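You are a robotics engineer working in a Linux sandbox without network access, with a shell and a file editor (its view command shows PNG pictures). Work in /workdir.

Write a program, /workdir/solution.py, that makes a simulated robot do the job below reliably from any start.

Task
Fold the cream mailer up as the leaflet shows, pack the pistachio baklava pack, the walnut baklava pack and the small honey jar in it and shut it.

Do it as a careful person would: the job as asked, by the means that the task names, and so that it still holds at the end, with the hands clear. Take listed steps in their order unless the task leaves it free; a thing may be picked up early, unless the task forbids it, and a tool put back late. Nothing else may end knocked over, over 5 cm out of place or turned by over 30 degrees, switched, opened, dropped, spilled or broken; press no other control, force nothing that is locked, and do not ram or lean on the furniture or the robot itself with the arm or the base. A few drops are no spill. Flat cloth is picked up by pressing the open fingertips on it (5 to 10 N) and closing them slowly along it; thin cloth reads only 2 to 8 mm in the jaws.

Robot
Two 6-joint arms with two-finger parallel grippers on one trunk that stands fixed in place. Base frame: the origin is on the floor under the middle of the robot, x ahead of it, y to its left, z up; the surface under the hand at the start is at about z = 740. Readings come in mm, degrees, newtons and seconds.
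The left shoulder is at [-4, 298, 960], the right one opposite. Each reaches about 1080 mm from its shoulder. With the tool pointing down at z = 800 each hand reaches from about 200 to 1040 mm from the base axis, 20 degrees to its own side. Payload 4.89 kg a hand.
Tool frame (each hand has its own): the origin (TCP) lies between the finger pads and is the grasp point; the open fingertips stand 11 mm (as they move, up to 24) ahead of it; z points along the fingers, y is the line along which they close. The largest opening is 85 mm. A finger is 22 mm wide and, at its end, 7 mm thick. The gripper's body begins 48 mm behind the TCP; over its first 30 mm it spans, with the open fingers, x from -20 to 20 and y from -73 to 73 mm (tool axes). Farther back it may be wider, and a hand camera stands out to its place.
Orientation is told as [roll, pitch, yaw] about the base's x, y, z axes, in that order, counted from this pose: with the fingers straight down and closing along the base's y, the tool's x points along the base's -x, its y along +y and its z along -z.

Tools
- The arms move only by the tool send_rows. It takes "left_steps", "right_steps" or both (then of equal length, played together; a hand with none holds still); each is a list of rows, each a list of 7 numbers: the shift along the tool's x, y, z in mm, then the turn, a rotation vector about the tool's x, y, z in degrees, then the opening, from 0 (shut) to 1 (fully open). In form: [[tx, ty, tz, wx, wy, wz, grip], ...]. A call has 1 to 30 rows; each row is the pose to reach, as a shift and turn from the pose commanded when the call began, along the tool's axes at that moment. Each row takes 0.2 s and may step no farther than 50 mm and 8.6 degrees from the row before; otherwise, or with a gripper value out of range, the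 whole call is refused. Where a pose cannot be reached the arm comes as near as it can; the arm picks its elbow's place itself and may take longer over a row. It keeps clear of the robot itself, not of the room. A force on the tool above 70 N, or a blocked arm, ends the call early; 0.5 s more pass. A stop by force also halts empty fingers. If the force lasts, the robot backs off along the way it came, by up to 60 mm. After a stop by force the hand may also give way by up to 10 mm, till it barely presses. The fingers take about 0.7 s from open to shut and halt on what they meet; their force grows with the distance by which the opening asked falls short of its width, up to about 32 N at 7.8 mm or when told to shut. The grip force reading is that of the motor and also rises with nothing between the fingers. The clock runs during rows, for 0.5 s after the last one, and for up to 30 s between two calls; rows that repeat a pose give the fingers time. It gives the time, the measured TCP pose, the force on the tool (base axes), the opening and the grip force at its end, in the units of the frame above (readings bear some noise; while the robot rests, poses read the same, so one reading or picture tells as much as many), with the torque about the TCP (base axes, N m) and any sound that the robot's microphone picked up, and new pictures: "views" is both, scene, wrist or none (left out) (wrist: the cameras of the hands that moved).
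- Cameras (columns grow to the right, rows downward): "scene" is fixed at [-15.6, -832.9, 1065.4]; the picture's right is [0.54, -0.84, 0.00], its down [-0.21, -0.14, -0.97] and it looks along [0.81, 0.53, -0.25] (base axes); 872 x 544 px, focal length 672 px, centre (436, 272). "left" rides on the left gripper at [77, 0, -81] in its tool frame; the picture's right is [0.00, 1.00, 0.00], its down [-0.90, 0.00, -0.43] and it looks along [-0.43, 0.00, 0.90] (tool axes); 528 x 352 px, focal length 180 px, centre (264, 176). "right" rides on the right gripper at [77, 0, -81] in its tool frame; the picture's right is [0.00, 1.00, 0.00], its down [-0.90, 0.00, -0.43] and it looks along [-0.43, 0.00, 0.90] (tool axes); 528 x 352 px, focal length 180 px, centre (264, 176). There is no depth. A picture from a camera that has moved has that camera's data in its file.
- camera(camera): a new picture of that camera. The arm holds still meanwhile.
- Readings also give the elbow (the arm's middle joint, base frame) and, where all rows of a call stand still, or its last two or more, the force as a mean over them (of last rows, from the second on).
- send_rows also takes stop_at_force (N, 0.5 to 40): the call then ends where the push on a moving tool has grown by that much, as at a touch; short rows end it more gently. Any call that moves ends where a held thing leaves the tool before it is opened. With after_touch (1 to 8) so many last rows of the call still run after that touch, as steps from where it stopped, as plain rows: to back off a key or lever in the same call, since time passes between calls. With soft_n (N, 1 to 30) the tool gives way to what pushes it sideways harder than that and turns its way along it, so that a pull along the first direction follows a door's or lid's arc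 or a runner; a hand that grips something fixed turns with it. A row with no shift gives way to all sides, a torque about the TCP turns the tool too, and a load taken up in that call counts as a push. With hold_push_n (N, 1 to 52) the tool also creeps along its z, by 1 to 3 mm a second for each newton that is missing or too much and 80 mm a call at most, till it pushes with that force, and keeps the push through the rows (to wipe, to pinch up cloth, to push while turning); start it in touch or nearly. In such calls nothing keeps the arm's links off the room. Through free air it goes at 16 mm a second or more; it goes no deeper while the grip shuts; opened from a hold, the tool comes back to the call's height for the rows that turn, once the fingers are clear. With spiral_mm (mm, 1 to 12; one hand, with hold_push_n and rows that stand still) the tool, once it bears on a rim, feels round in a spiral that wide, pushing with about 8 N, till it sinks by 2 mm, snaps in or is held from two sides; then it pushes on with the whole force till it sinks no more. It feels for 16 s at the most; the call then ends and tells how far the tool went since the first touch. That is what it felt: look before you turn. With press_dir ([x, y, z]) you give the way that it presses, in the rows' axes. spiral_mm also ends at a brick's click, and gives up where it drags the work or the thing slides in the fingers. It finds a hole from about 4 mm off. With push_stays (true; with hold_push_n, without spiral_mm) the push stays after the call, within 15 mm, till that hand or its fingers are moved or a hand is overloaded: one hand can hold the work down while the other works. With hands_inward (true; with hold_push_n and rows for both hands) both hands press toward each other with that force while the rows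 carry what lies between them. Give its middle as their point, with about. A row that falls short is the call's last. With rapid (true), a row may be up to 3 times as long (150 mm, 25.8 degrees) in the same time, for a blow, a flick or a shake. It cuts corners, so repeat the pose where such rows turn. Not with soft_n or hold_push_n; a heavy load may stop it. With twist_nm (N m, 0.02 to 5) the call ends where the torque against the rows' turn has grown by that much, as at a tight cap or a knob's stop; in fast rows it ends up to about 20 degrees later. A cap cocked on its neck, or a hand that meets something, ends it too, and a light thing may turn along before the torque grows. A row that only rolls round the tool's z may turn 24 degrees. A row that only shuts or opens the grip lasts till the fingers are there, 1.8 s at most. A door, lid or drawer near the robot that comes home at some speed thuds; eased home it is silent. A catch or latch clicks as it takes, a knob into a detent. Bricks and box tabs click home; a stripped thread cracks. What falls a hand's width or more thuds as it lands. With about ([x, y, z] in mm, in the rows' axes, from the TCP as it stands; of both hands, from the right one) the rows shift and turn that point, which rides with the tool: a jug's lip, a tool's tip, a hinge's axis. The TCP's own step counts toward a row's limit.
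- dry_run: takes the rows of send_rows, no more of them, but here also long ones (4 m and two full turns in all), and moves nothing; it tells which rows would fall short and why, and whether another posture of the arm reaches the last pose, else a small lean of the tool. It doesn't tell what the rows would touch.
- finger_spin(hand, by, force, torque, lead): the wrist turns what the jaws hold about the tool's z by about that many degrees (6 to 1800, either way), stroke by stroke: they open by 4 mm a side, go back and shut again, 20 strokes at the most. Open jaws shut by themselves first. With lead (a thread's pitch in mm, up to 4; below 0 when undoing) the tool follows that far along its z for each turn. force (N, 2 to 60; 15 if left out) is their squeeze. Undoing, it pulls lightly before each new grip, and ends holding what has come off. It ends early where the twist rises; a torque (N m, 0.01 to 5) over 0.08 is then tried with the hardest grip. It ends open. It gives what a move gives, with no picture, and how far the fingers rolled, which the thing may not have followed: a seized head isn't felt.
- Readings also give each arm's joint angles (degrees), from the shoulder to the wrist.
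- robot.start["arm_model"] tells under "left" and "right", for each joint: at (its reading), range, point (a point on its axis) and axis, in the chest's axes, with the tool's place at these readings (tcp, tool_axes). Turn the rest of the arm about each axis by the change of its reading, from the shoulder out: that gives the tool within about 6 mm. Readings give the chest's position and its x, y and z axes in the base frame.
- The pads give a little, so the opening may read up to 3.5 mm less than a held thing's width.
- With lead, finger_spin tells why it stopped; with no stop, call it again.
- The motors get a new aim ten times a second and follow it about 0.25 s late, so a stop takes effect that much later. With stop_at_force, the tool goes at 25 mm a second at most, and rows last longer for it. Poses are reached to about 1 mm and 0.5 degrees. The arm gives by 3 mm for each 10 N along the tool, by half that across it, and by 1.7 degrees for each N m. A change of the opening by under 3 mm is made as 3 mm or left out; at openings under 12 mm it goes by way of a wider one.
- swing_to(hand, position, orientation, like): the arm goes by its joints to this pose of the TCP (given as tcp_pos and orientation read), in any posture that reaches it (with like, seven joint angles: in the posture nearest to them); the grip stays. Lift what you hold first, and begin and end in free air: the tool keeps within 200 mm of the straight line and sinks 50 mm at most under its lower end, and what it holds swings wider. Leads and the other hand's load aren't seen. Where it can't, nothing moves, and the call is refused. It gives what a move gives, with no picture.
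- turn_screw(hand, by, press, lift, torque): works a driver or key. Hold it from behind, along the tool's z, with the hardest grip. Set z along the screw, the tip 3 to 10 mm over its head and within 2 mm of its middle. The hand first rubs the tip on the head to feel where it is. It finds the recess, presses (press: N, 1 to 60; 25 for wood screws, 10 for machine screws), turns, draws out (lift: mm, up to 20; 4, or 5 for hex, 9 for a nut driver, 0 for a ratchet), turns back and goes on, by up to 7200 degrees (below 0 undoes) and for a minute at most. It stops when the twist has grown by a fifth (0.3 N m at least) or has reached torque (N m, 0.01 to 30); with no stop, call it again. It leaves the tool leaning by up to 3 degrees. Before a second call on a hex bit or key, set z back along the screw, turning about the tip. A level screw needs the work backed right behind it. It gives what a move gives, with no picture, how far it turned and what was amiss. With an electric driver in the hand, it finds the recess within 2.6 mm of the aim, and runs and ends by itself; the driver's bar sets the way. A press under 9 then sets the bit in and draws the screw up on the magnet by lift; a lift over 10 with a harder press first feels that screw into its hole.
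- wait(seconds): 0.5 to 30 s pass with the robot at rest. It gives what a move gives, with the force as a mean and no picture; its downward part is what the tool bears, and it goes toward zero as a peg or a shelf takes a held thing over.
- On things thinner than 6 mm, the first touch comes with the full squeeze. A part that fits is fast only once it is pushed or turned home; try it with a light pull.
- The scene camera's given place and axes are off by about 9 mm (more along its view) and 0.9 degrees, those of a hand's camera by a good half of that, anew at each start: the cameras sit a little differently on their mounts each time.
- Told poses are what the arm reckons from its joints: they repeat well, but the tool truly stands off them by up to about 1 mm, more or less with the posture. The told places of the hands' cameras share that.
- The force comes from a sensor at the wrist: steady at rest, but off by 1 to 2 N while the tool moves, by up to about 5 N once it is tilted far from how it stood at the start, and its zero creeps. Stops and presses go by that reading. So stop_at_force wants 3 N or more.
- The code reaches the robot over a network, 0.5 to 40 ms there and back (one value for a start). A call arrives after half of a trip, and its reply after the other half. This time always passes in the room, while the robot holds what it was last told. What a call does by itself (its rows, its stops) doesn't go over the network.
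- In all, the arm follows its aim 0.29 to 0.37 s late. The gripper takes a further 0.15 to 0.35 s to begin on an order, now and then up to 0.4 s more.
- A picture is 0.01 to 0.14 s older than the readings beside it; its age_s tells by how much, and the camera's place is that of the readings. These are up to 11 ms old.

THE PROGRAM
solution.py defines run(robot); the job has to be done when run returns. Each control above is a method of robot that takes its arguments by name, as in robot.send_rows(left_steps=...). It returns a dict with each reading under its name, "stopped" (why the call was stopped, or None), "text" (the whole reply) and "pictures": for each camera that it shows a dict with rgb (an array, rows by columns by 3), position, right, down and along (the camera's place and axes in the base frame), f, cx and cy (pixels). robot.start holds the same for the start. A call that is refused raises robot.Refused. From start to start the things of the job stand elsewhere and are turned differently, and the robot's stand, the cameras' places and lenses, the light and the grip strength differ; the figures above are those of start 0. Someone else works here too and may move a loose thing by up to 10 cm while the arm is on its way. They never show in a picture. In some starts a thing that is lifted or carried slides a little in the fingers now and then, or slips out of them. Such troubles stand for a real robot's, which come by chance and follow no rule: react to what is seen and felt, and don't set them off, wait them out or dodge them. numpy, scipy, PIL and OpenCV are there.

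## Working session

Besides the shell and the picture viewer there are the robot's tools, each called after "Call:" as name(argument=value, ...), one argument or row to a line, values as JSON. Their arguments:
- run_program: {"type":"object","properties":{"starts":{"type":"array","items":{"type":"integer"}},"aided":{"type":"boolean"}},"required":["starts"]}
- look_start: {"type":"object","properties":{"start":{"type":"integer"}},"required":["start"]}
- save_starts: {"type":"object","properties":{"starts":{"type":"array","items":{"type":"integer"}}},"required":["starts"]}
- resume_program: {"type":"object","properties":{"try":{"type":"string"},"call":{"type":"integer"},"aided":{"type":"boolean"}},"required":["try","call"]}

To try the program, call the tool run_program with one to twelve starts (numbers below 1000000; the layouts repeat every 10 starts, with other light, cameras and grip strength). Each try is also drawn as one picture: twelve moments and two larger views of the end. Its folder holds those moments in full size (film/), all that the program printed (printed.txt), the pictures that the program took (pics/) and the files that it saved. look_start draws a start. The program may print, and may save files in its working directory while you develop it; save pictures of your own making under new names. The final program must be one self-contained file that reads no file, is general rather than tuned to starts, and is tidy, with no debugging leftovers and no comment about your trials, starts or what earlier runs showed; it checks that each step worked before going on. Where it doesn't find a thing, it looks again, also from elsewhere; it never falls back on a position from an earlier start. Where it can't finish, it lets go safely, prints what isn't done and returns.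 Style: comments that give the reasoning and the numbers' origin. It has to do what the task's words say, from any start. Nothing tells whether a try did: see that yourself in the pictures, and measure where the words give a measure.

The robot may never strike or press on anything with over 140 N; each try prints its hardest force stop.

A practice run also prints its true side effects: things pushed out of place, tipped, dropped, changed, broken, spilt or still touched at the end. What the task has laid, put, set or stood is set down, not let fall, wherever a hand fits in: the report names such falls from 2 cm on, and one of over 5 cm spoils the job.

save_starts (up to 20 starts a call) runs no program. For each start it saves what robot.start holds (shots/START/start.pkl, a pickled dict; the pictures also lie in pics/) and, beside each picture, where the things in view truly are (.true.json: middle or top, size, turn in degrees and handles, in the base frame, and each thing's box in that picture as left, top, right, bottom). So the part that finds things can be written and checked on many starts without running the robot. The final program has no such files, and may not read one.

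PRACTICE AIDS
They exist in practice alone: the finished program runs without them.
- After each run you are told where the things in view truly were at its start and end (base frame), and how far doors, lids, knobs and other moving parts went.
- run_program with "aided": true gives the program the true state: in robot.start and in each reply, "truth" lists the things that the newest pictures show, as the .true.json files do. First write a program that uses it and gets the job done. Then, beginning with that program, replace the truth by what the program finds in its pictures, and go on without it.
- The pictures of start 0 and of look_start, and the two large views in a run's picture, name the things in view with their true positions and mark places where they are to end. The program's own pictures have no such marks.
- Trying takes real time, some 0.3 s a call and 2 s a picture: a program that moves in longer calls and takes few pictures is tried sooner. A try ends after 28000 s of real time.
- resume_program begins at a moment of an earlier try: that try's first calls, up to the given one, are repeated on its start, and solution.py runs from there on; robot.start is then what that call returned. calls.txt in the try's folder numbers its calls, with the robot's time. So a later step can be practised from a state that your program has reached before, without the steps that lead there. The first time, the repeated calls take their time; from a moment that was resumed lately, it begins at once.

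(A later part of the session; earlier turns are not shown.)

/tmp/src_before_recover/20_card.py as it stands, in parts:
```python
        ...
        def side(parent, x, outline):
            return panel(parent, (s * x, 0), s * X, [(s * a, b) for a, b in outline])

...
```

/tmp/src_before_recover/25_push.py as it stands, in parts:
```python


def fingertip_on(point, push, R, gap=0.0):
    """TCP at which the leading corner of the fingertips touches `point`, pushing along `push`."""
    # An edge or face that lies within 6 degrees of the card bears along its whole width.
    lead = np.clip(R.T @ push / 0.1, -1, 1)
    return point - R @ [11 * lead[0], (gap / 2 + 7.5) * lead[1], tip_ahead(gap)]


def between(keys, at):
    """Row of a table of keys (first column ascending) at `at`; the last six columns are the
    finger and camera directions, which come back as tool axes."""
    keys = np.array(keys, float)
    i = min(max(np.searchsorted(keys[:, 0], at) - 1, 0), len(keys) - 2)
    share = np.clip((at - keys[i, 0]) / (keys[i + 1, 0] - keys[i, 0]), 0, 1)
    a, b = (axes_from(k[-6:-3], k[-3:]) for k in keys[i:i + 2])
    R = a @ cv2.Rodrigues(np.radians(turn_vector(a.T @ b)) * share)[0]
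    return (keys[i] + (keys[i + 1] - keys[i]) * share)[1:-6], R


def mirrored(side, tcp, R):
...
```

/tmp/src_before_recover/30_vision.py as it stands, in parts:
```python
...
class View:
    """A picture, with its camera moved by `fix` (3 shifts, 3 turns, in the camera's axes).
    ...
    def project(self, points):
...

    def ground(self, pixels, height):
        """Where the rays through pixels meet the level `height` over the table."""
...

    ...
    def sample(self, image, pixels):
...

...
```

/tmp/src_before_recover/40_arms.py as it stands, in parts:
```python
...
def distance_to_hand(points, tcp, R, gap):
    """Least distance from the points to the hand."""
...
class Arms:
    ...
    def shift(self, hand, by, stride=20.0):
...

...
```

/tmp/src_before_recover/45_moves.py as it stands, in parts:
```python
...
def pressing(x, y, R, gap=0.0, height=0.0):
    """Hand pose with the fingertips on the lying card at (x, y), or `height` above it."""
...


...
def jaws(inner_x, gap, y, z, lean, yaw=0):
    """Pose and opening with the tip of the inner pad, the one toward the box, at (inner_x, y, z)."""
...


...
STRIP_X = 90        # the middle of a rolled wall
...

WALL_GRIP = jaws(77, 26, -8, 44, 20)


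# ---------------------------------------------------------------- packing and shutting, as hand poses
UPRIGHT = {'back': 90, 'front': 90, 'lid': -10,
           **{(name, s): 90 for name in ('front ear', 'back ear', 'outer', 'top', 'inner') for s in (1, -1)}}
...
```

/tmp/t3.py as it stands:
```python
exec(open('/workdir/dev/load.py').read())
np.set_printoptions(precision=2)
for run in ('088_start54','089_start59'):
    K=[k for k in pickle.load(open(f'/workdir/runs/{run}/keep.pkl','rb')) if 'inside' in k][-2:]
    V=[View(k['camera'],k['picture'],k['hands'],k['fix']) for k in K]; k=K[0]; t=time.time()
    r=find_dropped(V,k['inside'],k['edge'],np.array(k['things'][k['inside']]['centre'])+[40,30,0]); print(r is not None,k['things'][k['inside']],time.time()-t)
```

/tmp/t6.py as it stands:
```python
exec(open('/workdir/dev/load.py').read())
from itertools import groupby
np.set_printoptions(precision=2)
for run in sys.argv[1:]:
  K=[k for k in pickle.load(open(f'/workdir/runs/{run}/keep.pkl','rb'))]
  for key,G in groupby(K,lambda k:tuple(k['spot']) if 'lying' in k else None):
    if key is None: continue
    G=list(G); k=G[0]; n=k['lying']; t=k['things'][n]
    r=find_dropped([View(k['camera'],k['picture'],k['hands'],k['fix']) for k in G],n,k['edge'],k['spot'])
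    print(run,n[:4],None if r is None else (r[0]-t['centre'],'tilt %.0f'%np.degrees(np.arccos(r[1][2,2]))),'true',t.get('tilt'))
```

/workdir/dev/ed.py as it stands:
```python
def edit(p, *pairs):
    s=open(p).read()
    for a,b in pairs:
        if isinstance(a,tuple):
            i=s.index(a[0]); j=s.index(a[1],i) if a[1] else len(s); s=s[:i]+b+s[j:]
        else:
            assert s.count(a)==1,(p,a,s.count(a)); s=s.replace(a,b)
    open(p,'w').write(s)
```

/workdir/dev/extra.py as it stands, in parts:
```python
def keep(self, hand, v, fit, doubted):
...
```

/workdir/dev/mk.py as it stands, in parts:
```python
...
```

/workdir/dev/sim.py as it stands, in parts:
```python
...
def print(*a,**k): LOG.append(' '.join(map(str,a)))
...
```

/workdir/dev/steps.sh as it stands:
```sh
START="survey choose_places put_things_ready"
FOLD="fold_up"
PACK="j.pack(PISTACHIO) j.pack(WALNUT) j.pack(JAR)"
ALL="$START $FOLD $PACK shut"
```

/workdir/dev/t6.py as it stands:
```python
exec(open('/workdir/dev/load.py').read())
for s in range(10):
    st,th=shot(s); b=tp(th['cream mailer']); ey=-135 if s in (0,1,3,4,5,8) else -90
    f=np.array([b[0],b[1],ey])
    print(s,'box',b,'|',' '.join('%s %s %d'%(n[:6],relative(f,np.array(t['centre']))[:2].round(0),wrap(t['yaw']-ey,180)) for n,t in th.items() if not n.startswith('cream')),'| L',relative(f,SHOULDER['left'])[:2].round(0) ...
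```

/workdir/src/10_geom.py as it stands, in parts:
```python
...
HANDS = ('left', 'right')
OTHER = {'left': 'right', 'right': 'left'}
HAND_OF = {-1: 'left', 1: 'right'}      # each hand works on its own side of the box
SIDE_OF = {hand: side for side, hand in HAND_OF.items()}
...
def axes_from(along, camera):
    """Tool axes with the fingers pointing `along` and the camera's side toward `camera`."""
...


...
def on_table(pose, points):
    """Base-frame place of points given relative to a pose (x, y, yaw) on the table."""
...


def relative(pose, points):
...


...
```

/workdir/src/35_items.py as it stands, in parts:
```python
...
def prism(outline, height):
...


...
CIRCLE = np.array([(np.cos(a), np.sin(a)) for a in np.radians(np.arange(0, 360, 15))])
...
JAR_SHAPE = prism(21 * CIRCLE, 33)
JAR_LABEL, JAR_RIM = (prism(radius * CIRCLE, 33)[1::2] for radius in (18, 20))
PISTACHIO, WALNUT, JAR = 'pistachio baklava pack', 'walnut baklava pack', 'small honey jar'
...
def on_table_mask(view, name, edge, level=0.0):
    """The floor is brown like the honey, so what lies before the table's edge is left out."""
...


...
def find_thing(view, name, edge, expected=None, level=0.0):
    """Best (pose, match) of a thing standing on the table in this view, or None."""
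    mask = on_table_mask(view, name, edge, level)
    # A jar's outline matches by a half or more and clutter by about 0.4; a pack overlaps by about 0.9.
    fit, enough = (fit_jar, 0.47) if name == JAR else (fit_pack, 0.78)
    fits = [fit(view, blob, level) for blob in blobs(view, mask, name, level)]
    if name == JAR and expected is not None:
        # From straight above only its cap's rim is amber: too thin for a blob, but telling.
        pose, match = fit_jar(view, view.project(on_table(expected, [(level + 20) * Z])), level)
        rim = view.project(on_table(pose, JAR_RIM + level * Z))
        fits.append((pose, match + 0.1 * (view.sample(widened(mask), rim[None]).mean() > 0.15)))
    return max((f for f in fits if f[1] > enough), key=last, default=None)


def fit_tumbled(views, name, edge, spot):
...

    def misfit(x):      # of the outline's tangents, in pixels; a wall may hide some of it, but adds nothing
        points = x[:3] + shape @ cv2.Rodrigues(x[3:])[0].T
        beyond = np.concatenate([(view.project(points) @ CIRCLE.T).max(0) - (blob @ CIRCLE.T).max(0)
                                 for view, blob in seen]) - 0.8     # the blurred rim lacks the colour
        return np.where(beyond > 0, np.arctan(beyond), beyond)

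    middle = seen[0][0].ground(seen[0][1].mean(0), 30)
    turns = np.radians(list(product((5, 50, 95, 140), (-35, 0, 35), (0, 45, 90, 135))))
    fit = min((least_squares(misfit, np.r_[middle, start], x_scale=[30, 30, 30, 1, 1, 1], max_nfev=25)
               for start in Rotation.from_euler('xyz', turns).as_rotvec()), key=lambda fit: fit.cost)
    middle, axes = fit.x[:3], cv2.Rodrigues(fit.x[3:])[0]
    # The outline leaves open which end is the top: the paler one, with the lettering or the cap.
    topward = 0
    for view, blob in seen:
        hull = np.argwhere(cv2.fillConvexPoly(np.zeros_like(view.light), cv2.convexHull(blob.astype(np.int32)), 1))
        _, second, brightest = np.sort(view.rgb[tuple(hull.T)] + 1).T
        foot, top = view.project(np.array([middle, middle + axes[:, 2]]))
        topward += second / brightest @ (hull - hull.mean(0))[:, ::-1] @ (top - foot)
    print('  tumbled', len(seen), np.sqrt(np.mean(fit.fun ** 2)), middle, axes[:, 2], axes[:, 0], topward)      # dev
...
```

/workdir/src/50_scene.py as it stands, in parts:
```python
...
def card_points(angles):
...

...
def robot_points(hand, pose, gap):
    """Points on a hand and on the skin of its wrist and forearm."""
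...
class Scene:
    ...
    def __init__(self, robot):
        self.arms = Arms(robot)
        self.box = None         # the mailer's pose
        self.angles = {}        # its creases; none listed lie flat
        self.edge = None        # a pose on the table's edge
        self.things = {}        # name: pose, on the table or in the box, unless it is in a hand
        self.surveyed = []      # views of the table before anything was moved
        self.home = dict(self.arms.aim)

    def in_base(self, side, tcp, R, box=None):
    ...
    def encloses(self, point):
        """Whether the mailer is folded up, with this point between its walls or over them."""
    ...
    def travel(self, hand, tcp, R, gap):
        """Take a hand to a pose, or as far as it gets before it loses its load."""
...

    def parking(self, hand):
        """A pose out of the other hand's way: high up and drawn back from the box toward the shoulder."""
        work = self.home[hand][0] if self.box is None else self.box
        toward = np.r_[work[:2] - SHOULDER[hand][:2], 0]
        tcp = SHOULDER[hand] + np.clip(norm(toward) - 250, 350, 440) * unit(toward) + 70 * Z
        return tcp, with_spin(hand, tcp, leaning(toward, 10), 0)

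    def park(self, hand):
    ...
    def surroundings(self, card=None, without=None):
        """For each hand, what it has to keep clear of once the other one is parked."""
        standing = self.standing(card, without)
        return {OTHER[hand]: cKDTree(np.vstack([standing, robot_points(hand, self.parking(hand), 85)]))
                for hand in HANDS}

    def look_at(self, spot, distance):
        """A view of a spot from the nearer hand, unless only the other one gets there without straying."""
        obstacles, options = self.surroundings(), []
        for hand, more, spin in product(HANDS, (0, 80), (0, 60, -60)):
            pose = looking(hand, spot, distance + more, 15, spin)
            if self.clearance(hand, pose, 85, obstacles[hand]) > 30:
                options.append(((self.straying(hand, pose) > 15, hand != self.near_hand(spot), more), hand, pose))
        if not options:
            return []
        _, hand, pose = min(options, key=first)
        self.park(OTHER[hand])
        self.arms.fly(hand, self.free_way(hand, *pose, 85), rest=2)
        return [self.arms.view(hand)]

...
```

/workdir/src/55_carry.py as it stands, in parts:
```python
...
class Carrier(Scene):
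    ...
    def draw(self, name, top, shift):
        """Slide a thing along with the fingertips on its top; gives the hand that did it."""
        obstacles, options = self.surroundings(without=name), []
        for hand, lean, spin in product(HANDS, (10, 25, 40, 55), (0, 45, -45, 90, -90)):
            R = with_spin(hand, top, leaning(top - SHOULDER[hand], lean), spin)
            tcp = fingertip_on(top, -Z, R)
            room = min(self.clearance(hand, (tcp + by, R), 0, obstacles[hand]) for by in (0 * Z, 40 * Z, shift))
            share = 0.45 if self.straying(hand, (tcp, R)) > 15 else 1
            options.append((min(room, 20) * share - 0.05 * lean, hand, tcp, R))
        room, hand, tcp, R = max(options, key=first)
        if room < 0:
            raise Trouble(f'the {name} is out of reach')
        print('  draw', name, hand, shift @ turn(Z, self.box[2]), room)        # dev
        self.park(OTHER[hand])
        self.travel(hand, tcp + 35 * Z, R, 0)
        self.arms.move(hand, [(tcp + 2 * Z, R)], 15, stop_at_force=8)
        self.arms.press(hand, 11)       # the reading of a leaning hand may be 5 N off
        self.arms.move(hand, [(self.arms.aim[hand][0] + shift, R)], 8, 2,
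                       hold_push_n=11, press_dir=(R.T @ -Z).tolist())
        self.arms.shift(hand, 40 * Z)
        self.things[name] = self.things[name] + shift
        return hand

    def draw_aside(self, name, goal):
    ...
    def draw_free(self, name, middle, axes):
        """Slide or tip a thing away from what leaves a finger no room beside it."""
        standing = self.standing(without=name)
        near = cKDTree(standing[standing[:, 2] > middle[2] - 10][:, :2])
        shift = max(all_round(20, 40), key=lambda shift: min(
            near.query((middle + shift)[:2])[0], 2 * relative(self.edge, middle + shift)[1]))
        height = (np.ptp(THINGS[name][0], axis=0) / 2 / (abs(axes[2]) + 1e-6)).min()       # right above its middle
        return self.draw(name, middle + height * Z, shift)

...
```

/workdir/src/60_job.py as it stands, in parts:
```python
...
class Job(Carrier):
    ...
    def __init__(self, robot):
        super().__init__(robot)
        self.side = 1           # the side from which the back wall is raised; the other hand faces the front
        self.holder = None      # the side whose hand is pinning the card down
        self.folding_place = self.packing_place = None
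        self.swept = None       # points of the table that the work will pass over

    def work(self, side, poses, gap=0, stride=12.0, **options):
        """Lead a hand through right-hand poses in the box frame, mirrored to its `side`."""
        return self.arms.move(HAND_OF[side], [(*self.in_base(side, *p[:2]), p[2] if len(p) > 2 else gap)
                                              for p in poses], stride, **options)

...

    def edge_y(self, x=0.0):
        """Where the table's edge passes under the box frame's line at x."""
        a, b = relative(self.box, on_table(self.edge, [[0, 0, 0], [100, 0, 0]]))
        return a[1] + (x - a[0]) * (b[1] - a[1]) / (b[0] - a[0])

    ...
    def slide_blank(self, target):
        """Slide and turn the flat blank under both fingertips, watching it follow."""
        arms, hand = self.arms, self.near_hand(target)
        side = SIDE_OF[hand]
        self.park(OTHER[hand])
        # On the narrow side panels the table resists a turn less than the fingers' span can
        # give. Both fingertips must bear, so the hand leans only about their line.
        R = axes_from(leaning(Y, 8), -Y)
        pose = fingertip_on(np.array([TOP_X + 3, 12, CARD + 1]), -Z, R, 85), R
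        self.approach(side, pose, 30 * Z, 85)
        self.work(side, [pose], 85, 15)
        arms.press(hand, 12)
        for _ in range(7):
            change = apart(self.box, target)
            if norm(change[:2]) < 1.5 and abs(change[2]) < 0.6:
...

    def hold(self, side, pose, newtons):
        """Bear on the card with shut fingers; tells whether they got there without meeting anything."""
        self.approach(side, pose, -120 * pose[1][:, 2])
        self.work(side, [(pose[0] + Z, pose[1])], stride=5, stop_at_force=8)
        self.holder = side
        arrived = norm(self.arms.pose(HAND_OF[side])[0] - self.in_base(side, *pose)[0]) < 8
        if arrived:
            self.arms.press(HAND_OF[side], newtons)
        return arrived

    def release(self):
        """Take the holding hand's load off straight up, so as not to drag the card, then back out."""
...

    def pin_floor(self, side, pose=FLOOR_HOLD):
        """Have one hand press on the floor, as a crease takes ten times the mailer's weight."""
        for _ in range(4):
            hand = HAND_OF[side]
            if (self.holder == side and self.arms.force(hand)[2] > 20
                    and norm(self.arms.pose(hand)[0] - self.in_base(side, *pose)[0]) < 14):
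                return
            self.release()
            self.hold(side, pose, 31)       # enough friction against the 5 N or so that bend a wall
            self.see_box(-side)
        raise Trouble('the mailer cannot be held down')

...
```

Call:
resume_program(
  try="084_start54",
  call=206,
  aided=true,
)

```text
start 54: the program ran to its end; ended at 760 s after 133 calls; force stops 0; side effects: gift pistachio was dropped, not set down; pistachio baklava pack was let fall 6 cm into its place; picture: runs/093_start54/film.png
truly, at the start (base frame, mm): cream mailer middle [747.0, -294.0, 741.0], turned -159.0 degrees; pistachio baklava pack middle [946.0, -121.0, 754.0], turned 64.0 degrees; cream mailer inside top [748.0, -298.0, 743.0], turned -159.0 degrees; walnut baklava pack middle [1064.0, -195.0, 754.0], turned 4.0 degrees; small honey jar middle [574.0, -590.0, 756.0], turned 45.0 degrees; cream mailer front wall middle [716.0, -213.0, 741.0], turned to 0.0 degrees (shut 90.0, open 0.0); cream mailer left front ear middle [823.0, -173.0, 741.0], turned to -0.0 degrees (shut 90.0, open 0.0); cream mailer right front ear middle [609.0, -255.0, 741.0], turned to -0.0 degrees (shut 90.0, open 0.0); cream mailer right lid wing middle [711.0, -493.0, 741.0], turned to 0.0 degrees (shut 90.0, open 0.0); cream mailer right back ear middle [670.0, -415.0, 741.0], turned to 0.0 degrees (shut 90.0, open 0.0); cream mailer right inner wall middle [568.0, -363.0, 741.0], turned to 0.0 degrees (shut 90.0, open 0.0); cream mailer right wall top middle [599.0, -351.0, 741.0], turned to 0.0 degrees (shut 90.0, open 0.0); cream mailer right outer wall middle [631.0, -339.0, 741.0], turned to -0.0 degrees (shut 90.0, open 0.0); cream mailer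 left outer wall middle [862.0, -250.0, 741.0], turned to -0.0 degrees (shut 90.0, open 0.0); cream mailer left wall top middle [894.0, -238.0, 741.0], turned to 0.0 degrees (shut 90.0, open 0.0); cream mailer lid middle [808.0, -455.0, 741.0], turned to -0.0 degrees (shut 90.0, open 0.0)
truly, at the end (base frame, mm): cream mailer middle [819.0, -134.0, 741.0], turned -105.0 degrees; cream mailer inside top [823.0, -135.0, 743.0], turned -105.0 degrees; walnut baklava pack middle [467.0, -639.0, 754.0], turned -29.0 degrees; small honey jar middle [610.0, -696.0, 756.0], turned -12.0 degrees
truly, parts that move: cream mailer front wall turns from 90 (shut) to 0 (open) degrees: 0 at the start, 0 to 89.7 on the way, 89.7 at the end; cream mailer left front ear turns from 90 (shut) to 0 (open) degrees: -0 at the start, -0 to 89.5 on the way, 89.5 at the end; cream mailer right front ear turns from 90 (shut) to 0 (open) degrees: -0 at the start, -0 to -0 on the way, -0 at the end; cream mailer right lid wing turns from 90 (shut) to 0 (open) degrees: 0 at the start, 0 to 7.9 on the way, 7.9 at the end; cream mailer right back ear turns from 90 (shut) to 0 (open) degrees: 0 at the start, 0 to 0 on the way, 0 at the end; cream mailer right inner wall turns from 90 (shut) to 0 (open) degrees: 0 at the start, 0 to 88.8 on the way, 88.8 at the end; cream mailer right wall top turns from 90 (shut) to 0 (open) degrees: 0 at the start, 0 to 91.9 on the way, 90.6 at the end; cream mailer right outer wall turns from 90 (shut) to 0 (open) degrees: -0 at the start, -0 to 89.6 on the way, 89.5 at the end
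TROUBLE j.pack(PISTACHIO) the pistachio baklava pack is not to be seen
```

```bash
cd /workdir; grep -v "force on the tool changed\|  seen\|  held\|upright?\|  gap\|  lost\|  down" runs/093_start54/log.txt | cut -c1-150
```

```text
== drop2(j,p=[(82,-9,110),(98,-9,110)],w=[(-22,-9,110),(-80,-9,110,0,0,60)],s=[(21,-10,115),(94,-10,115)]) 488.4
see 0 r m 0.60 moved [ 0. -1.  1.] err [ 0. -0.  1.]  | tR=91 wR=8 lid=-10 iR=89 oR=90 front=90 back=89 tL=93 feL=90 iL=87
  pick pistachio baklava pack right 69.75234352530342 [ 0.  0. -1.]
  DROP pistachio baklava pack [ 82.  -9. 110.] height 75.01824258431839
see 1 r m 0.53 moved [ 0. -0. -0.] err [ 1. -0.  0.]  | 
  tumbled 3 0.8942995574494418 [ 672.5 -396.7  764. ] [-0.3 -1.   0.1] [ 1.  -0.3  0.1] -208.45113377669742
  lying 2 3 pist (array([70.1, -6.7, 24. ]), 'tilt 93') true [68.8 -8.6 25. ] 90
  grip on None None
  draw pistachio baklava pack right [-38.6  10.7   0. ] 12.660334026475686
see 5 r m 0.55 moved [-37.  12.   0.] err [1. 0. 1.]  | 
  tumbled 3 0.9034829772940045 [ 691.3 -363.4  766. ] [ 0.2  1.  -0. ] [-1.   0.2 -0. ] -16.917438276443008
  lying 6 3 pist (array([69.9, -8.7, 26. ]), 'tilt 88') true [68.6 -9.3 25. ] 90
  grip on None None
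  draw pistachio baklava pack right [-38.5  10.8   0. ] 12.54393669384332
see 9 r m 0.54 moved [-36.  12.  -0.] err [1. 1. 0.]  | 
  tumbled 3 0.924870606815304 [ 713.3 -332.   763.4] [ 0.2  1.  -0. ] [-1.   0.2 -0. ] 26.62560216708954
  lying 10 3 pist (array([70.2, -6.6, 23.4]), 'tilt 92') true [68.8 -9.4 25. ] 90
  grip on None None
  draw pistachio baklava pack right [-38.6  10.7   0. ] 10.88733839452522
see 13 r m 0.54 moved [-36.  12.  -0.] err [1. 0. 0.]  | 
  tumbled 3 0.9042597715436872 [ 732.6 -299.7  764.7] [-0.2 -1.   0. ] [ 1.  -0.2  0. ] 39.379603579199156
  lying 14 3 pist (array([70.4, -7.5, 24.7]), 'tilt 87') true [69.1 -9.5 25. ] 90
  grip on None None
  draw pistachio baklava pack right [-38.6  10.4   0. ] 10.06837490227314
see 17 r m 0.54 moved [-37.  11.  -0.] err [ 0.  1. -0.]  | 
  tumbled 3 0.924013499643679 [ 752.5 -266.2  765.2] [ 0.3  1.  -0. ] [-1.   0.3  0. ] -40.68012153870917
  lying 18 3 pist (array([70.2, -8.1, 25.2]), 'tilt 89') true [69.1 -8.8 25. ] 90
  grip on None None
  draw pistachio baklava pack right [-38.7  10.2   0. ] 9.691620009425797
see 21 r m 0.52 moved [-37.  12.  -0.] err [ 1. -0.  1.]  | 
  tumbled 3 0.9008989190601775 [ 773.5 -234.2  764.5] [-0.3 -1.   0. ] [ 1.  -0.3  0. ] 115.74424007158458
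  lying 22 3 pist (array([71.1, -7.6, 24.5]), 'tilt 87') true [69.  -8.6 25. ] 90
  grip on None None
  draw pistachio baklava pack right [-38.7  10.2   0. ] 7.860325300341675
TROUBLE j.pack(PISTACHIO) the pistachio baklava pack is not to be seen
```

```bash
cd /workdir; python3 - <<'E'
exec(open('dev/ed.py').read())
J=open('src/60_job.py').read()
a,b=J.index("    def work(self, side"),J.index("    def edge_y(")
c,d=J.index("    def hold(self, side"),J.index("    def pin_floor(")
moved=J[a:b]+J[c:d]
J=J[:a]+J[b:c]+J[d:]
J=J.replace("        self.holder = None      # the side whose hand is pinning the card down\n","")
open('src/60_job.py','w').write(J)
edit('src/50_scene.py',
("        self.home = dict(self.arms.aim)\n","        self.holder = None      # the side whose hand is pinning the card down\n        self.home = dict(self.arms.aim)\n"),
("    def parking(self, hand):",moved+"    def parking(self, hand):"),
(('        """For each hand, what it has to keep clear of once','    def look_at('),
'''        """For each hand, what it has to keep clear of once the other one is parked or holds the card."""
        standing = self.standing(card, without)
        rests = {hand: self.arms.aim[hand] if SIDE_OF[hand] == self.holder else self.parking(hand) for hand in HANDS}
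        return {OTHER[hand]: cKDTree(np.vstack([standing, robot_points(hand, rests[hand], 85)])) for hand in HANDS}

'''))
edit('src/45_moves.py',
("WALL_GRIP = jaws(77, 26, -8, 44, 20)\n","WALL_GRIP = jaws(77, 26, -8, 44, 20)\nWALL_HOLD = pressing(STRIP_X, 0, axes_from((-0.25, 0.25, -0.93), X), 0, 64)\n"))
edit('src/55_carry.py',
("""        for hand, lean, spin in product(HANDS, (10, 25, 40, 55), (0, 45, -45, 90, -90)):
""","""        hands = [hand for hand in HANDS if SIDE_OF[hand] != self.holder]
        for hand, lean, spin in product(hands, (10, 25, 40, 55), (0, 45, -45, 90, -90)):
"""),
("""        self.park(OTHER[hand])
        self.travel(hand, tcp + 35 * Z, R, 0)
""","""        if self.holder is None:
            self.park(OTHER[hand])
        self.travel(hand, tcp + 35 * Z, R, 0)
"""),
("""        self.arms.shift(hand, 40 * Z)
        self.things[name] = self.things[name] + shift
""","""        self.arms.shift(hand, 40 * Z)
        self.release()
        self.things[name] = self.things[name] + shift
"""),
("""        height = (np.ptp""","""        if self.encloses(middle):       # the box would go along, so the other hand holds its far wall down
            far = -1 if relative(self.box, middle)[0] > 0 else 1
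            self.park(HAND_OF[-far])
            self.hold(far, WALL_HOLD, 22)
        height = (np.ptp"""))
E
cat > /tmp/t7.py <<'E'
exec(open('/workdir/dev/load.py').read())
print(WALL_HOLD, distance_to_hand(card_points(UPRIGHT),WALL_HOLD[0]+10*Z,WALL_HOLD[1],0))
E
python3 /tmp/t7.py; grep -n -A12 "def fingertip_on" src/25_push.py
. dev/steps.sh; python3 dev/mk.py 084_start54:fold_up 'drop2(j,p=[(82,-9,110),(98,-9,110)],w=[(-22,-9,110),(-80,-9,110,0,0,60)],s=[(21,-10,115),(94,-10,115)])' $PACK 'tell(j)'
```

```text
(array([85.4,  0.5, 94.2]), array([[ 1. ,  0. , -0.3],
       [ 0.1, -1. ,  0.3],
       [-0.2, -0.3, -0.9]])) 14.84957618352819
3:def fingertip_on(point, push, R, gap=0.0):
4-    """TCP at which the leading corner of the fingertips touches `point`, pushing along `push`."""
5-    # An edge or face that lies within 6 degrees of the card bears along its whole width.
6-    lead = np.clip(R.T @ push / 0.1, -1, 1)
7-    return point - R @ [11 * lead[0], (gap / 2 + 7.5) * lead[1], tip_ahead(gap)]
8-
9-
10-def between(keys, at):
11-    """Row of a table of keys (first column ascending) at `at`; the last six columns are the
12-    finger and camera directions, which come back as tool axes."""
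13-    keys = np.array(keys, float)
14-    i = min(max(np.searchsorted(keys[:, 0], at) - 1, 0), len(keys) - 2)
15-    share = np.clip((at - keys[i, 0]) / (keys[i + 1, 0] - keys[i, 0]), 0, 1)
resume 084_start54 call 206
```

```bash
cd /workdir; sed -i 's/WALL_HOLD = pressing(STRIP_X, 0,/WALL_HOLD = pressing(STRIP_X + 4, 0,/' src/45_moves.py
. dev/steps.sh; python3 dev/mk.py 084_start54:fold_up 'drop2(j,p=[(82,-9,110),(98,-9,110)],w=[(-22,-9,110),(-80,-9,110,0,0,60)],s=[(21,-10,115),(94,-10,115)])' $PACK 'tell(j)'
```

```text
resume 084_start54 call 206
```

Call:
resume_program(
  try="084_start54",
  call=206,
  aided=true,
)

```text
start 54: the program ran to its end; ended at 1146 s after 340 calls; force stops 0; side effects: walnut baklava pack was let fall 5 cm into its place; picture: runs/094_start54/film.png
truly, at the start (base frame, mm): cream mailer middle [747.0, -294.0, 741.0], turned -159.0 degrees; pistachio baklava pack middle [946.0, -121.0, 754.0], turned 64.0 degrees; cream mailer inside top [748.0, -298.0, 743.0], turned -159.0 degrees; walnut baklava pack middle [1064.0, -195.0, 754.0], turned 4.0 degrees; small honey jar middle [574.0, -590.0, 756.0], turned 45.0 degrees; cream mailer front wall middle [716.0, -213.0, 741.0], turned to 0.0 degrees (shut 90.0, open 0.0); cream mailer left front ear middle [823.0, -173.0, 741.0], turned to -0.0 degrees (shut 90.0, open 0.0); cream mailer right front ear middle [609.0, -255.0, 741.0], turned to -0.0 degrees (shut 90.0, open 0.0); cream mailer right lid wing middle [711.0, -493.0, 741.0], turned to 0.0 degrees (shut 90.0, open 0.0); cream mailer right back ear middle [670.0, -415.0, 741.0], turned to 0.0 degrees (shut 90.0, open 0.0); cream mailer right inner wall middle [568.0, -363.0, 741.0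], turned to 0.0 degrees (shut 90.0, open 0.0); cream mailer right wall top middle [599.0, -351.0, 741.0], turned to 0.0 degrees (shut 90.0, open 0.0); cream mailer right outer wall middle [631.0, -339.0, 741.0], turned to -0.0 degrees (shut 90.0, open 0.0); cream mailer left outer wall middle [862.0, -250.0, 741.0], turned to -0.0 degrees (shut 90.0, open 0.0); cream mailer left wall top middle [894.0, -238.0, 741.0], turned to 0.0 degrees (shut 90.0, open 0.0); cream mailer lid middle [808.0, -455.0, 741.0], turned to -0.0 degrees (shut 90.0, open 0.0)
truly, at the end (base frame, mm): cream mailer middle [698.0, -315.0, 741.0], turned -104.0 degrees; pistachio baklava pack middle [708.0, -268.0, 757.0], turned -14.0 degrees; cream mailer inside top [702.0, -316.0, 743.0], turned -104.0 degrees; walnut baklava pack middle [697.0, -311.0, 757.0], turned -14.0 degrees; small honey jar middle [646.0, -505.0, 761.0], turned -86.0 degrees; cream mailer right lid wing middle [735.0, -431.0, 858.0], turned to 7.9 degrees (shut 90.0, open 0.0); cream mailer right wall top middle [676.0, -402.0, 802.0], turned to 90.6 degrees (shut 90.0, open 0.0); cream mailer right outer wall middle [675.0, -406.0, 772.0], turned to 89.5 degrees (shut 90.0, open 0.0); cream mailer right inner wall middle [677.0, -399.0, 772.0], turned to 88.7 degrees (shut 90.0, open 0.0); cream mailer tuck flap middle [777.0, -334.0, 937.0], turned to -0.0 degrees (shut 90.0, open 0.0); cream mailer lid middle [762.0, -331.0, 857.0], turned to -9.9 degrees (shut 90.0, open 0.0); cream mailer front wall middle [643.0, -301.0, 772.0], turned to 89.7 degrees (shut 90.0, open 0.0); cream mailer back wall middle [753.0, -328.0, 772.0], turned to 89.6 degrees (shut 90.0, open 0.0); cream mailer left wall top middle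 [719.0, -227.0, 802.0], turned to 92.6 degrees (shut 90.0, open 0.0); cream mailer left lid wing middle [787.0, -229.0, 857.0], turned to 0.0 degrees (shut 90.0, open 0.0); cream mailer left inner wall middle [718.0, -231.0, 772.0], turned to 86.7 degrees (shut 90.0, open 0.0)
truly, parts that move: cream mailer front wall turns from 90 (shut) to 0 (open) degrees: 0 at the start, 0 to 89.7 on the way, 89.7 at the end; cream mailer left front ear turns from 90 (shut) to 0 (open) degrees: -0 at the start, -0 to 90 on the way, 89.5 at the end; cream mailer right front ear turns from 90 (shut) to 0 (open) degrees: -0 at the start, -0 to -0 on the way, -0 at the end; cream mailer right lid wing turns from 90 (shut) to 0 (open) degrees: 0 at the start, 0 to 7.9 on the way, 7.9 at the end; cream mailer right back ear turns from 90 (shut) to 0 (open) degrees: 0 at the start, 0 to 0 on the way, 0 at the end; cream mailer right inner wall turns from 90 (shut) to 0 (open) degrees: 0 at the start, 0 to 88.7 on the way, 88.7 at the end; cream mailer right wall top turns from 90 (shut) to 0 (open) degrees: 0 at the start, 0 to 92.1 on the way, 90.6 at the end; cream mailer right outer wall turns from 90 (shut) to 0 (open) degrees: -0 at the start, -0 to 89.6 on the way, 89.5 at the end
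TROUBLE j.pack(JAR) the small honey jar cannot be picked up
```

```bash
cd /workdir; cat > dev/rl.sh <<'E'
grep -v "force on the tool changed\|  seen\|  held\|upright?\|  gap\|  lost\|  down\|^see\|  pick" /workdir/runs/$1*/log.txt -h | cut -c1-150
E
sh dev/rl.sh 094
```

```text
== drop2(j,p=[(82,-9,110),(98,-9,110)],w=[(-22,-9,110),(-80,-9,110,0,0,60)],s=[(21,-10,115),(94,-10,115)]) 488.4
  DROP pistachio baklava pack [ 82.  -9. 110.] height 75.01824258431839
  tumbled 3 0.8940728267915531 [ 673.7 -395.6  764.6] [-0.2 -1.   0. ] [ 1.  -0.2  0.1] -43.20266531978104
  lying 2 3 pist (array([69. , -5. , 24.6]), 'tilt 92') true [67.6 -6.1 25. ] 90
  grip on None None
  draw pistachio baklava pack right [-38.5  10.8   0. ] 13.974542066633004
  tumbled 3 0.8069535098615381 [ 691.9 -369.   764.8] [-0.2 -1.   0. ] [ 1.  -0.2  0. ] -97.18866504943254
  lying 6 3 pist (array([39. ,  5.8, 24.8]), 'tilt 92') true [39.5  4.  25. ] 90
  grip on right (array([ 0.,  0., -1.]), array([-1. , -0.1,  0. ]), np.float64(45.21932798217427))
  gripped 27.9 45.21932798217427 [0.4 0.1 0.8]
  righted 18.712195481395682 90.0 [217.4   4.5  39.3]
  tumbled 3 0.6985741078507658 [ 645.8 -544.4  752.9] [ 0.2 -0.1  1. ] [ 1.  -0.  -0.2] 416.91814630480997
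  lying 10 3 pist (array([220.4,   5.5,  12.9]), 'tilt 14') true [220.4   3.7  14. ] 0
  DROP pistachio baklava pack [ 98.  -9. 110.] height 75.01824258431839
  tumbled 3 0.6978594816431068 [ 656.  -467.1  752. ] [ 0.1 -0.1  1. ] [ 1.  -0.3 -0.1] 51.18536937746326
  lying 14 3 pist (array([142.7,  -4.4,  12. ]), 'tilt 8') true [142.2  -6.7  14. ] 180
  draw pistachio baklava pack right [ 28.1 -28.5   0. ] 19.5
  inside 19 pist ('0.94', array([-17.2,   4. ])) true [-17.2  -1.5  17. ]
  inside 21 pist ('0.94', array([-42.1,   3.9])) true [-41.5   0.3  17. ]
== j.pack(PISTACHIO) 749.2
  DROP walnut baklava pack [-22.  -9. 110.] height 77.59126020301505
  tumbled 3 0.7591722028645566 [ 702.3 -299.4  783.8] [-0. -0.  1.] [-1.   0.3 -0. ] 955.0396724527038
  lying 23 3 waln (array([-21. ,  -2.6,  43.8]), 'tilt 2') true [-20.1  -3.6  45. ] 0
  grip on right (array([ 0.,  0., -1.]), array([-1., -0.,  0.]), np.float64(57.53099855756064))
  gripped 43.9 57.53099855756064 [ 0.4 -0.1  0.5]
  righted 9.539187955764579 2.119032020436015 [199.9   0.5  22.9]
  tumbled 3 0.7008012057148595 [ 646.4 -513.6  752.8] [ 0.2 -0.1  1. ] [ 1.   0.  -0.2] 731.6034269792123
  lying 27 3 waln (array([200.3,  -0.1,  12.8]), 'tilt 12') true [200.1  -1.7  14. ] 0
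  DROP walnut baklava pack [-80.  -9. 110.   0.   0.  60.] height 75.01824258431839
  tumbled 3 0.661786341339425 [ 705.8 -246.5  807.9] [-0.2 -0.5  0.8] [0.7 0.5 0.5] 1841.7280020076478
  lying 31 3 waln (array([-70.7,  -7.7,  67.9]), 'tilt 33') true [-70.   -8.3  69. ] 33
  grip on right (array([-0.2,  0.2, -1. ]), array([-0.6, -0.8,  0. ]), np.float64(65.93286508085421))
  gripped 48.8 65.93286508085421 [ 0.1 -0.6 -0. ]
  righted 11.486398064004652 14.17339870571914 [201.9   1.2  30.8]
  tumbled 3 0.6367242292735625 [ 648.7 -512.7  751.7] [ 0.2 -0.1  1. ] [-1.   0.   0.2] 639.3097443449234
  lying 35 3 waln (array([201.4,  -1.3,  11.7]), 'tilt 12') true [202.4  -3.8  14. ] 0
  inside 40 waln ('0.94', array([18.2,  2. ])) true [17.9 -1.7 17. ]
  inside 42 waln ('0.95', array([-2.5,  1.9])) true [-3.6 -1.9 17. ]
== j.pack(WALNUT) 971.8
  DROP small honey jar [ 21. -10. 115.] height 74.06688091592537
  tumbled 3 0.762025030052349 [ 674.1 -369.1  762.1] [-0.1  0.1  1. ] [0.8 0.5 0. ] -0.5569013828895137
  lying 44 3 smal (array([58.6, -9.5, 22.1]), 'tilt 11') true [ 56.6 -10.1  24. ] 89
  grip on right (array([ 0.,  0., -1.]), array([0.1, 1. , 0. ]), np.float64(59.896086933959864))
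  gripped 42.4 59.896086933959864 [-0.1 -0.5 -0.7]
  righted 10.887942690668883 4.8832196030432815 [199.5   1.9  35. ]
  lying 48 3 smal (array([201.5,  -2.4,  17. ]), 'tilt 0') true [200.7  -4.9  21. ] 89
  lying 52 3 smal (array([197.3,  -1. ,  17. ]), 'tilt 0') true [197.4  -3.5  21. ] 89
TROUBLE j.pack(JAR) the small honey jar cannot be picked up
```

```bash
cd /workdir; tail -42 runs/094_start54/log.txt | cut -c1-260; python3 - <<'E'
exec(open('/workdir/dev/load.py').read())
K=pickle.load(open('/workdir/runs/094_start54/keep.pkl','rb'))
ims=[]
for k in [k for k in K if k.get('lying')==JAR]:
    v=View(k['camera'],k['picture'],k['hands'],k['fix']); n=k['lying']; m=on_table_mask(v,n,k['edge']); t=k['things'][n]
    c=v.project(np.array(t['centre'])).astype(int); Z_=4
    im=np.array(k['picture']['rgb']).astype(np.uint8); sl=np.s_[c[1]-30:c[1]+30,c[0]-30:c[0]+30]
    a=cv2.resize(im[sl],None,fx=Z_,fy=Z_,interpolation=cv2.INTER_NEAREST); mm=cv2.resize(m[sl].astype(np.uint8),None,fx=Z_,fy=Z_,interpolation=cv2.INTER_NEAREST)
    b=a.copy(); b[(mm>0)&(cv2.erode(mm,np.ones((3,3)))==0)]=(255,0,255); ims.append(np.vstack([a,b]))
Image.fromarray(np.hstack(ims[:6])).save('/tmp/a.png')
E
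```

```text
  gap 43.9 20.7
  held 38 off (tool) [ 1.3 -0.3  0.1] tilt 0
   ! stopped in row 6 (right hand): the force on the tool changed by as much as was asked; the commanded pose now lies on the row's line, as far along as the tool got
  down [-0.3  0.2  0.3] [-0.2 -0.3  1.9]
see 39 r m 0.55 moved [-0.  0. -0.] err [-0. -0.  0.]  | 
  inside 40 waln ('0.94', array([18.2,  2. ])) true [17.9 -1.7 17. ]
see 41 r m 0.55 moved [-2. -0. -0.] err [-0. -1.  0.] tuck+5 | 
  inside 42 waln ('0.95', array([-2.5,  1.9])) true [-3.6 -1.9 17. ]
== j.pack(WALNUT) 971.8
  pick small honey jar right 65.26106596569635 [ 0.1 -0.2 -1. ]
  seen (array([ 610.6, -696.5,    0. ]), np.float64(0.7123047823410301)) [ 0.1 -0.   0. ]
  gap 41.6 18.1
  DROP small honey jar [ 21. -10. 115.] height 74.06688091592537
  lost small honey jar
  down [ 6.4 28.1 71.1] [-0.2 -1.4  1. ]
see 43 r m 0.55 moved [ 0.  0. -0.] err [-0. -1. -0.]  | 
  upright? 0 [(array([ 676.3, -360.9,    0. ]), np.float64(0.4883512487041066)), None, None]
  upright? 31.0 [(array([ 669.5, -340.3,    0. ]), np.float64(0.4856652499484321)), None, None]
  tumbled 3 0.762025030052349 [ 674.1 -369.1  762.1] [-0.1  0.1  1. ] [0.8 0.5 0. ] -0.5569013828895137
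  lying 44 3 smal (array([58.6, -9.5, 22.1]), 'tilt 11') true [ 56.6 -10.1  24. ] 89
  grip on right (array([ 0.,  0., -1.]), array([0.1, 1. , 0. ]), np.float64(59.896086933959864))
  gripped 42.4 59.896086933959864 [-0.1 -0.5 -0.7]
  righted 10.887942690668883 4.8832196030432815 [199.5   1.9  35. ]
  held 47 off (tool) [ 2.1 -0.1 -1.6] tilt 94
   ! stopped in row 4 (right hand): the force on the tool changed by as much as was asked; the commanded pose now lies on the row's line, as far along as the tool got
  down [ 1.2 -0.2  7.6] [-0.3 -0.8  1.9]
  upright? 0 [(array([ 645.8, -505.9,    0. ]), np.float64(0.4788755077583873)), (array([ 645.5, -510.8,    0. ]), np.float64(0.5720235780866547)), (array([ 647. , -508.1,    0. ]), np.float64(0.6146951562165195))]
  lying 48 3 smal (array([201.5,  -2.4,  17. ]), 'tilt 0') true [200.7  -4.9  21. ] 89
  pick small honey jar right 68.3471579664715 [ 0.  0. -1.]
  pick small honey jar right 68.3471579664715 [ 0.  0. -1.]
  pick small honey jar right 68.3471579664715 [ 0.  0. -1.]
  pick small honey jar right 68.3471579664715 [ 0.  0. -1.]
  pick small honey jar right 68.3471579664715 [ 0.  0. -1.]
  pick small honey jar right 68.3471579664715 [ 0.  0. -1.]
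  pick small honey jar right 68.3471579664715 [ 0.  0. -1.]
  pick small honey jar right 68.3471579664715 [ 0.  0. -1.]
  seen (array([ 644.2, -504.2,    0. ]), np.float64(0.47271015814182016)) [-3.1  3.8  0. ]
  gap 50.1 32.7
see 51 r m 0.55 moved [-0. -0. -0.] err [-0. -1. -0.] tuck+6 | 
  upright? 0 [(array([ 647.1, -503.6,    0. ]), np.float64(0.5161041808649769)), (array([ 648. , -506.2,    0. ]), np.float64(0.5700244407709815)), (array([ 648.8, -504.9,    0. ]), np.float64(0.617771265302933))]
  lying 52 3 smal (array([197.3,  -1. ,  17. ]), 'tilt 0') true [197.4  -3.5  21. ] 89
TROUBLE j.pack(JAR) the small honey jar cannot be picked up
```

View /tmp/a.png

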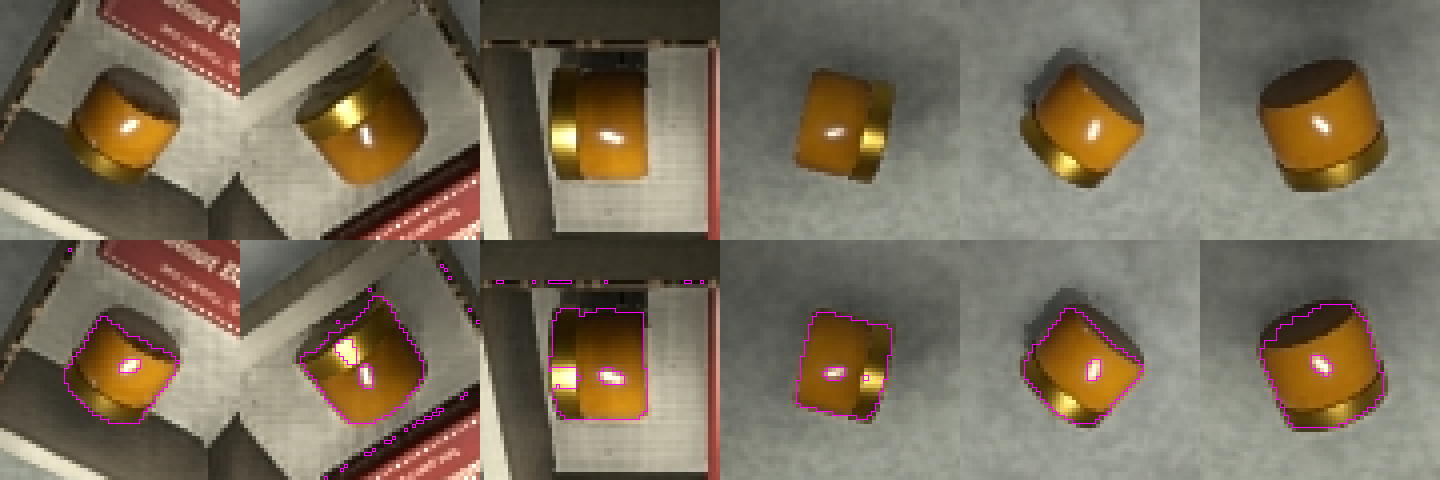

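```bash
cd /workdir; ls runs/089_start59 runs/094_start54; grep -l "left the tool" runs/*/log.txt runs/*/printed.txt 2>/dev/null
```

```text
runs/089_start59:
calls.txt
film
film.png
keep.pkl
log.txt
marks.txt
pics
printed.txt
solution.py

runs/094_start54:
calls.txt
film
film.png
keep.pkl
log.txt
marks.txt
pics
printed.txt
solution.py
runs/048_start0/log.txt
runs/048_start3/log.txt
runs/048_start6/log.txt
runs/049_start20/log.txt
runs/049_start21/log.txt
runs/049_start24/log.txt
runs/049_start26/log.txt
runs/049_start29/log.txt
runs/052_start24/log.txt
runs/055_start21/log.txt
runs/057_start21/log.txt
runs/057_start22/log.txt
runs/057_start24/log.txt
runs/057_start25/log.txt
runs/057_start27/log.txt
runs/057_start29/log.txt
runs/058_start23/log.txt
runs/058_start28/log.txt
runs/058_start29/log.txt
runs/058_start30/log.txt
runs/058_start33/log.txt
runs/058_start36/log.txt
runs/059_start30/log.txt
runs/060_start30/log.txt
runs/061_start29/log.txt
runs/061_start30/log.txt
runs/061_start31/log.txt
runs/063_start32/log.txt
runs/063_start34/log.txt
runs/063_start37/log.txt
runs/063_start38/log.txt
runs/063_start39/log.txt
runs/064_start37/log.txt
runs/068_start42/log.txt
runs/075_start42/log.txt
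runs/076_start42/log.txt
runs/077_start31/log.txt
runs/081_start48/log.txt
runs/082_start45/log.txt
runs/082_start50/log.txt
runs/082_start52/log.txt
runs/082_start53/log.txt
runs/084_start50/log.txt
runs/084_start52/log.txt
runs/084_start54/log.txt
runs/084_start56/log.txt
runs/084_start59/log.txt
runs/089_start51/log.txt
runs/089_start55/log.txt
runs/089_start57/log.txt
runs/089_start58/log.txt
runs/089_start59/log.txt
runs/089_start62/log.txt
runs/090_start57/log.txt
runs/013_start8/printed.txt
runs/014_start8/printed.txt
runs/023_start8/printed.txt
runs/034_start8/printed.txt
runs/045_start0/printed.txt
```

```bash
cd /workdir; python3 - <<'E'
exec(open('dev/ed.py').read())
edit('src/35_items.py',
("JAR_LABEL, JAR_RIM = (prism(radius * CIRCLE, 33)[1::2] for radius in (18, 20))","JAR_LETTERS, JAR_LABEL, JAR_RIM = (prism(radius * CIRCLE, 33)[1::2] for radius in (10, 18, 20))"),
("""    return max((f for f in fits if f[1] > enough), key=last, default=None)
""","""
    def plausible(pose, match):     # a jar that is amber on top lies on its side
        letters = view.project(on_table(pose, JAR_LETTERS + level * Z))
        return match > enough and (name != JAR or view.sample(mask.astype(np.float32), letters[None]).mean() < 0.6)

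    return max((fit for fit in fits if plausible(*fit)), key=last, default=None)
"""),
(("    def misfit(x):      # of the outline's","    middle, axes = fit.x[:3]"),
'''    def misfit(x):      # of the outline's tangents, in pixels
        axes, beyond = cv2.Rodrigues(x[3:])[0], []
        for view, blob in seen:
            points = x[:3] + shape @ axes.T
            tangents = view.project(points) @ CIRCLE.T
            coloured = (name != JAR) | (shape[:, :2] @ ((view.eye - x[:3]) @ axes)[:2] >= 0)        # not a jar's ends
            shown = (blob @ CIRCLE.T).max(0) + 0.8      # the blurred rim lacks the colour
            beyond += [np.clip(shown, tangents[coloured].max(0), tangents.max(0)) - shown]
        return np.where(np.array(beyond) > 0, np.arctan(beyond), beyond).ravel()       # a wall may hide some of it

    middle = seen[0][0].ground(seen[0][1].mean(0), 30)
    rolls = (60, 90, 120) if name == JAR else (5, 50, 95, 140)
    starts = Rotation.from_euler('xyz', list(product(rolls, (-35, 0, 35), (0, 45, 90, 135))), degrees=True)
    fit = min((least_squares(misfit, np.r_[middle, start], x_scale=[30, 30, 30, 1, 1, 1], max_nfev=25)
               for start in starts.as_rotvec()), key=lambda fit: fit.cost)
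'''))
E
python3 /tmp/t6.py 091_start54 094_start54 | grep -v "upright?" | cut -c1-140| tail -22; python3 /tmp/t3.py | tail -2
```

```text
  tumbled 3 0.8940728267916581 [ 673.69 -395.56  764.64] [-0.22 -0.98  0.03] [ 0.98 -0.22  0.05] -43.20266496485707
094_start54 pist (array([ 0.69, -1.56, -0.36]), 'tilt 92') true 90
  tumbled 3 0.8069535098618259 [ 691.88 -368.99  764.79] [-0.21 -0.98  0.03] [ 0.98 -0.21  0.03] -97.18866456303103
094_start54 pist (array([ 1.88,  0.01, -0.21]), 'tilt 92') true 90
  tumbled 3 0.6985741078511922 [ 645.75 -544.43  752.86] [ 0.23 -0.05  0.97] [ 0.97 -0.   -0.23] 416.9181474175598
094_start54 pist (array([ 1.75, -0.43, -1.14]), 'tilt 14') true 0
  tumbled 3 0.6978594815928268 [ 656.04 -467.06  752.05] [ 0.13 -0.06  0.99] [ 0.95 -0.27 -0.14] 51.18537105647562
094_start54 pist (array([ 2.04, -1.06, -1.95]), 'tilt 8') true 180
  tumbled 3 0.7591722028650212 [ 702.29 -299.42  783.79] [-0.04 -0.01  1.  ] [-0.97  0.26 -0.04] 955.0396618060771
094_start54 waln (array([ 1.29,  0.58, -1.21]), 'tilt 2') true 0
  tumbled 3 0.7008012057163557 [ 646.44 -513.6   752.83] [ 0.21 -0.06  0.98] [ 0.98  0.01 -0.21] 731.6034369012355
094_start54 waln (array([ 1.44, -0.6 , -1.17]), 'tilt 12') true 0
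  tumbled 3 0.661786341339278 [ 705.77 -246.5   807.94] [-0.18 -0.51  0.84] [0.69 0.54 0.48] 1841.728002876303
094_start54 waln (array([ 0.77,  0.5 , -1.06]), 'tilt 33') true 33
  tumbled 3 0.6367242311181884 [ 648.65 -512.67  751.7 ] [ 0.2  -0.05  0.98] [-0.98  0.03  0.2 ] 639.3097341784509
094_start54 waln (array([ 2.65,  0.33, -2.3 ]), 'tilt 12') true 0
  tumbled 3 0.6266274763869029 [ 672.07 -369.83  767.79] [ 0.46  0.54 -0.7 ] [-0.75  0.66  0.02] -209.228801121198
094_start54 smal (array([-1.93, -2.83,  3.79]), 'tilt 45') true 89
  tumbled 3 0.6276630594210297 [ 642.53 -508.46  763.02] [ 0.84  0.02 -0.55] [-0.04  1.   -0.03] 99.1297770131073
094_start54 smal (array([-1.47, -0.46,  2.02]), 'tilt 123') true 89
  tumbled 3 0.5996724571608189 [ 644.12 -505.27  762.7 ] [ 0.84  0.01 -0.54] [0.24 0.88 0.4 ] 77.91746358739921
094_start54 smal (array([-1.88, -0.27,  1.7 ]), 'tilt 123') true 89
  tumbled 2 0.36917970931264554 [697.19 216.45 816.82] [ 0.48 -0.31 -0.82] [0.73 0.67 0.17] 22.52002298954821
True {'name': 'small honey jar', 'centre': [708.0, 212.0, 792.0], 'size': [42.0, 42.0, 33.0], 'yaw': 177.0, 'tilt': 89, 'foot_top_z': [767.0, 817.0]} 1.0852317810058594
```

```bash
cd /workdir; python3 - <<'E'
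exec(open('dev/ed.py').read())
edit('src/35_items.py',
("""        return np.where(np.array(beyond) > 0, np.arctan(beyond), beyond).ravel()       # a wall may hide some of it
""","""        beyond = np.concatenate(beyond)
        # A wall may hide some of it. A jar's outline hardly tells its tilt, but it rests only on its side.
        return np.r_[np.where(beyond > 0, np.arctan(beyond), beyond), 30 * axes[2, 2] * (name == JAR)]
"""),
("""    rolls = (60, 90, 120) if name == JAR else (5, 50, 95, 140)
""","""    rolls = (90,) if name == JAR else (5, 50, 95, 140)
"""))
E
python3 /tmp/t6.py 094_start54 | grep -v "upright?" | cut -c1-140| tail -6; python3 /tmp/t3.py | tail -2
```

```text
  tumbled 3 0.6695405159189026 [ 674.25 -367.84  763.52] [-0.21 -0.98  0.  ] [ 0.84 -0.18 -0.51] 335.3743349940031
094_start54 smal (array([ 0.25, -0.84, -0.48]), 'tilt 90') true 89
  tumbled 3 0.655478949944582 [ 645.13 -508.69  757.42] [ 0.99  0.11 -0.01] [-0.08  0.81  0.58] 148.40311982466716
094_start54 smal (array([ 1.13, -0.69, -3.58]), 'tilt 90') true 89
  tumbled 3 0.6394093904741429 [ 646.88 -505.34  756.81] [ 0.99  0.11 -0.  ] [-0.11  0.99  0.08] 113.60723949739447
094_start54 smal (array([ 0.88, -0.34, -4.19]), 'tilt 90') true 89
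  tumbled 2 0.5423853299003134 [711.48 207.38 781.17] [ 0.99 -0.17 -0.02] [ 0.08  0.6  -0.8 ] 199.43667415340724
True {'name': 'small honey jar', 'centre': [708.0, 212.0, 792.0], 'size': [42.0, 42.0, 33.0], 'yaw': 177.0, 'tilt': 89, 'foot_top_z': [767.0, 817.0]} 0.6564695835113525
```

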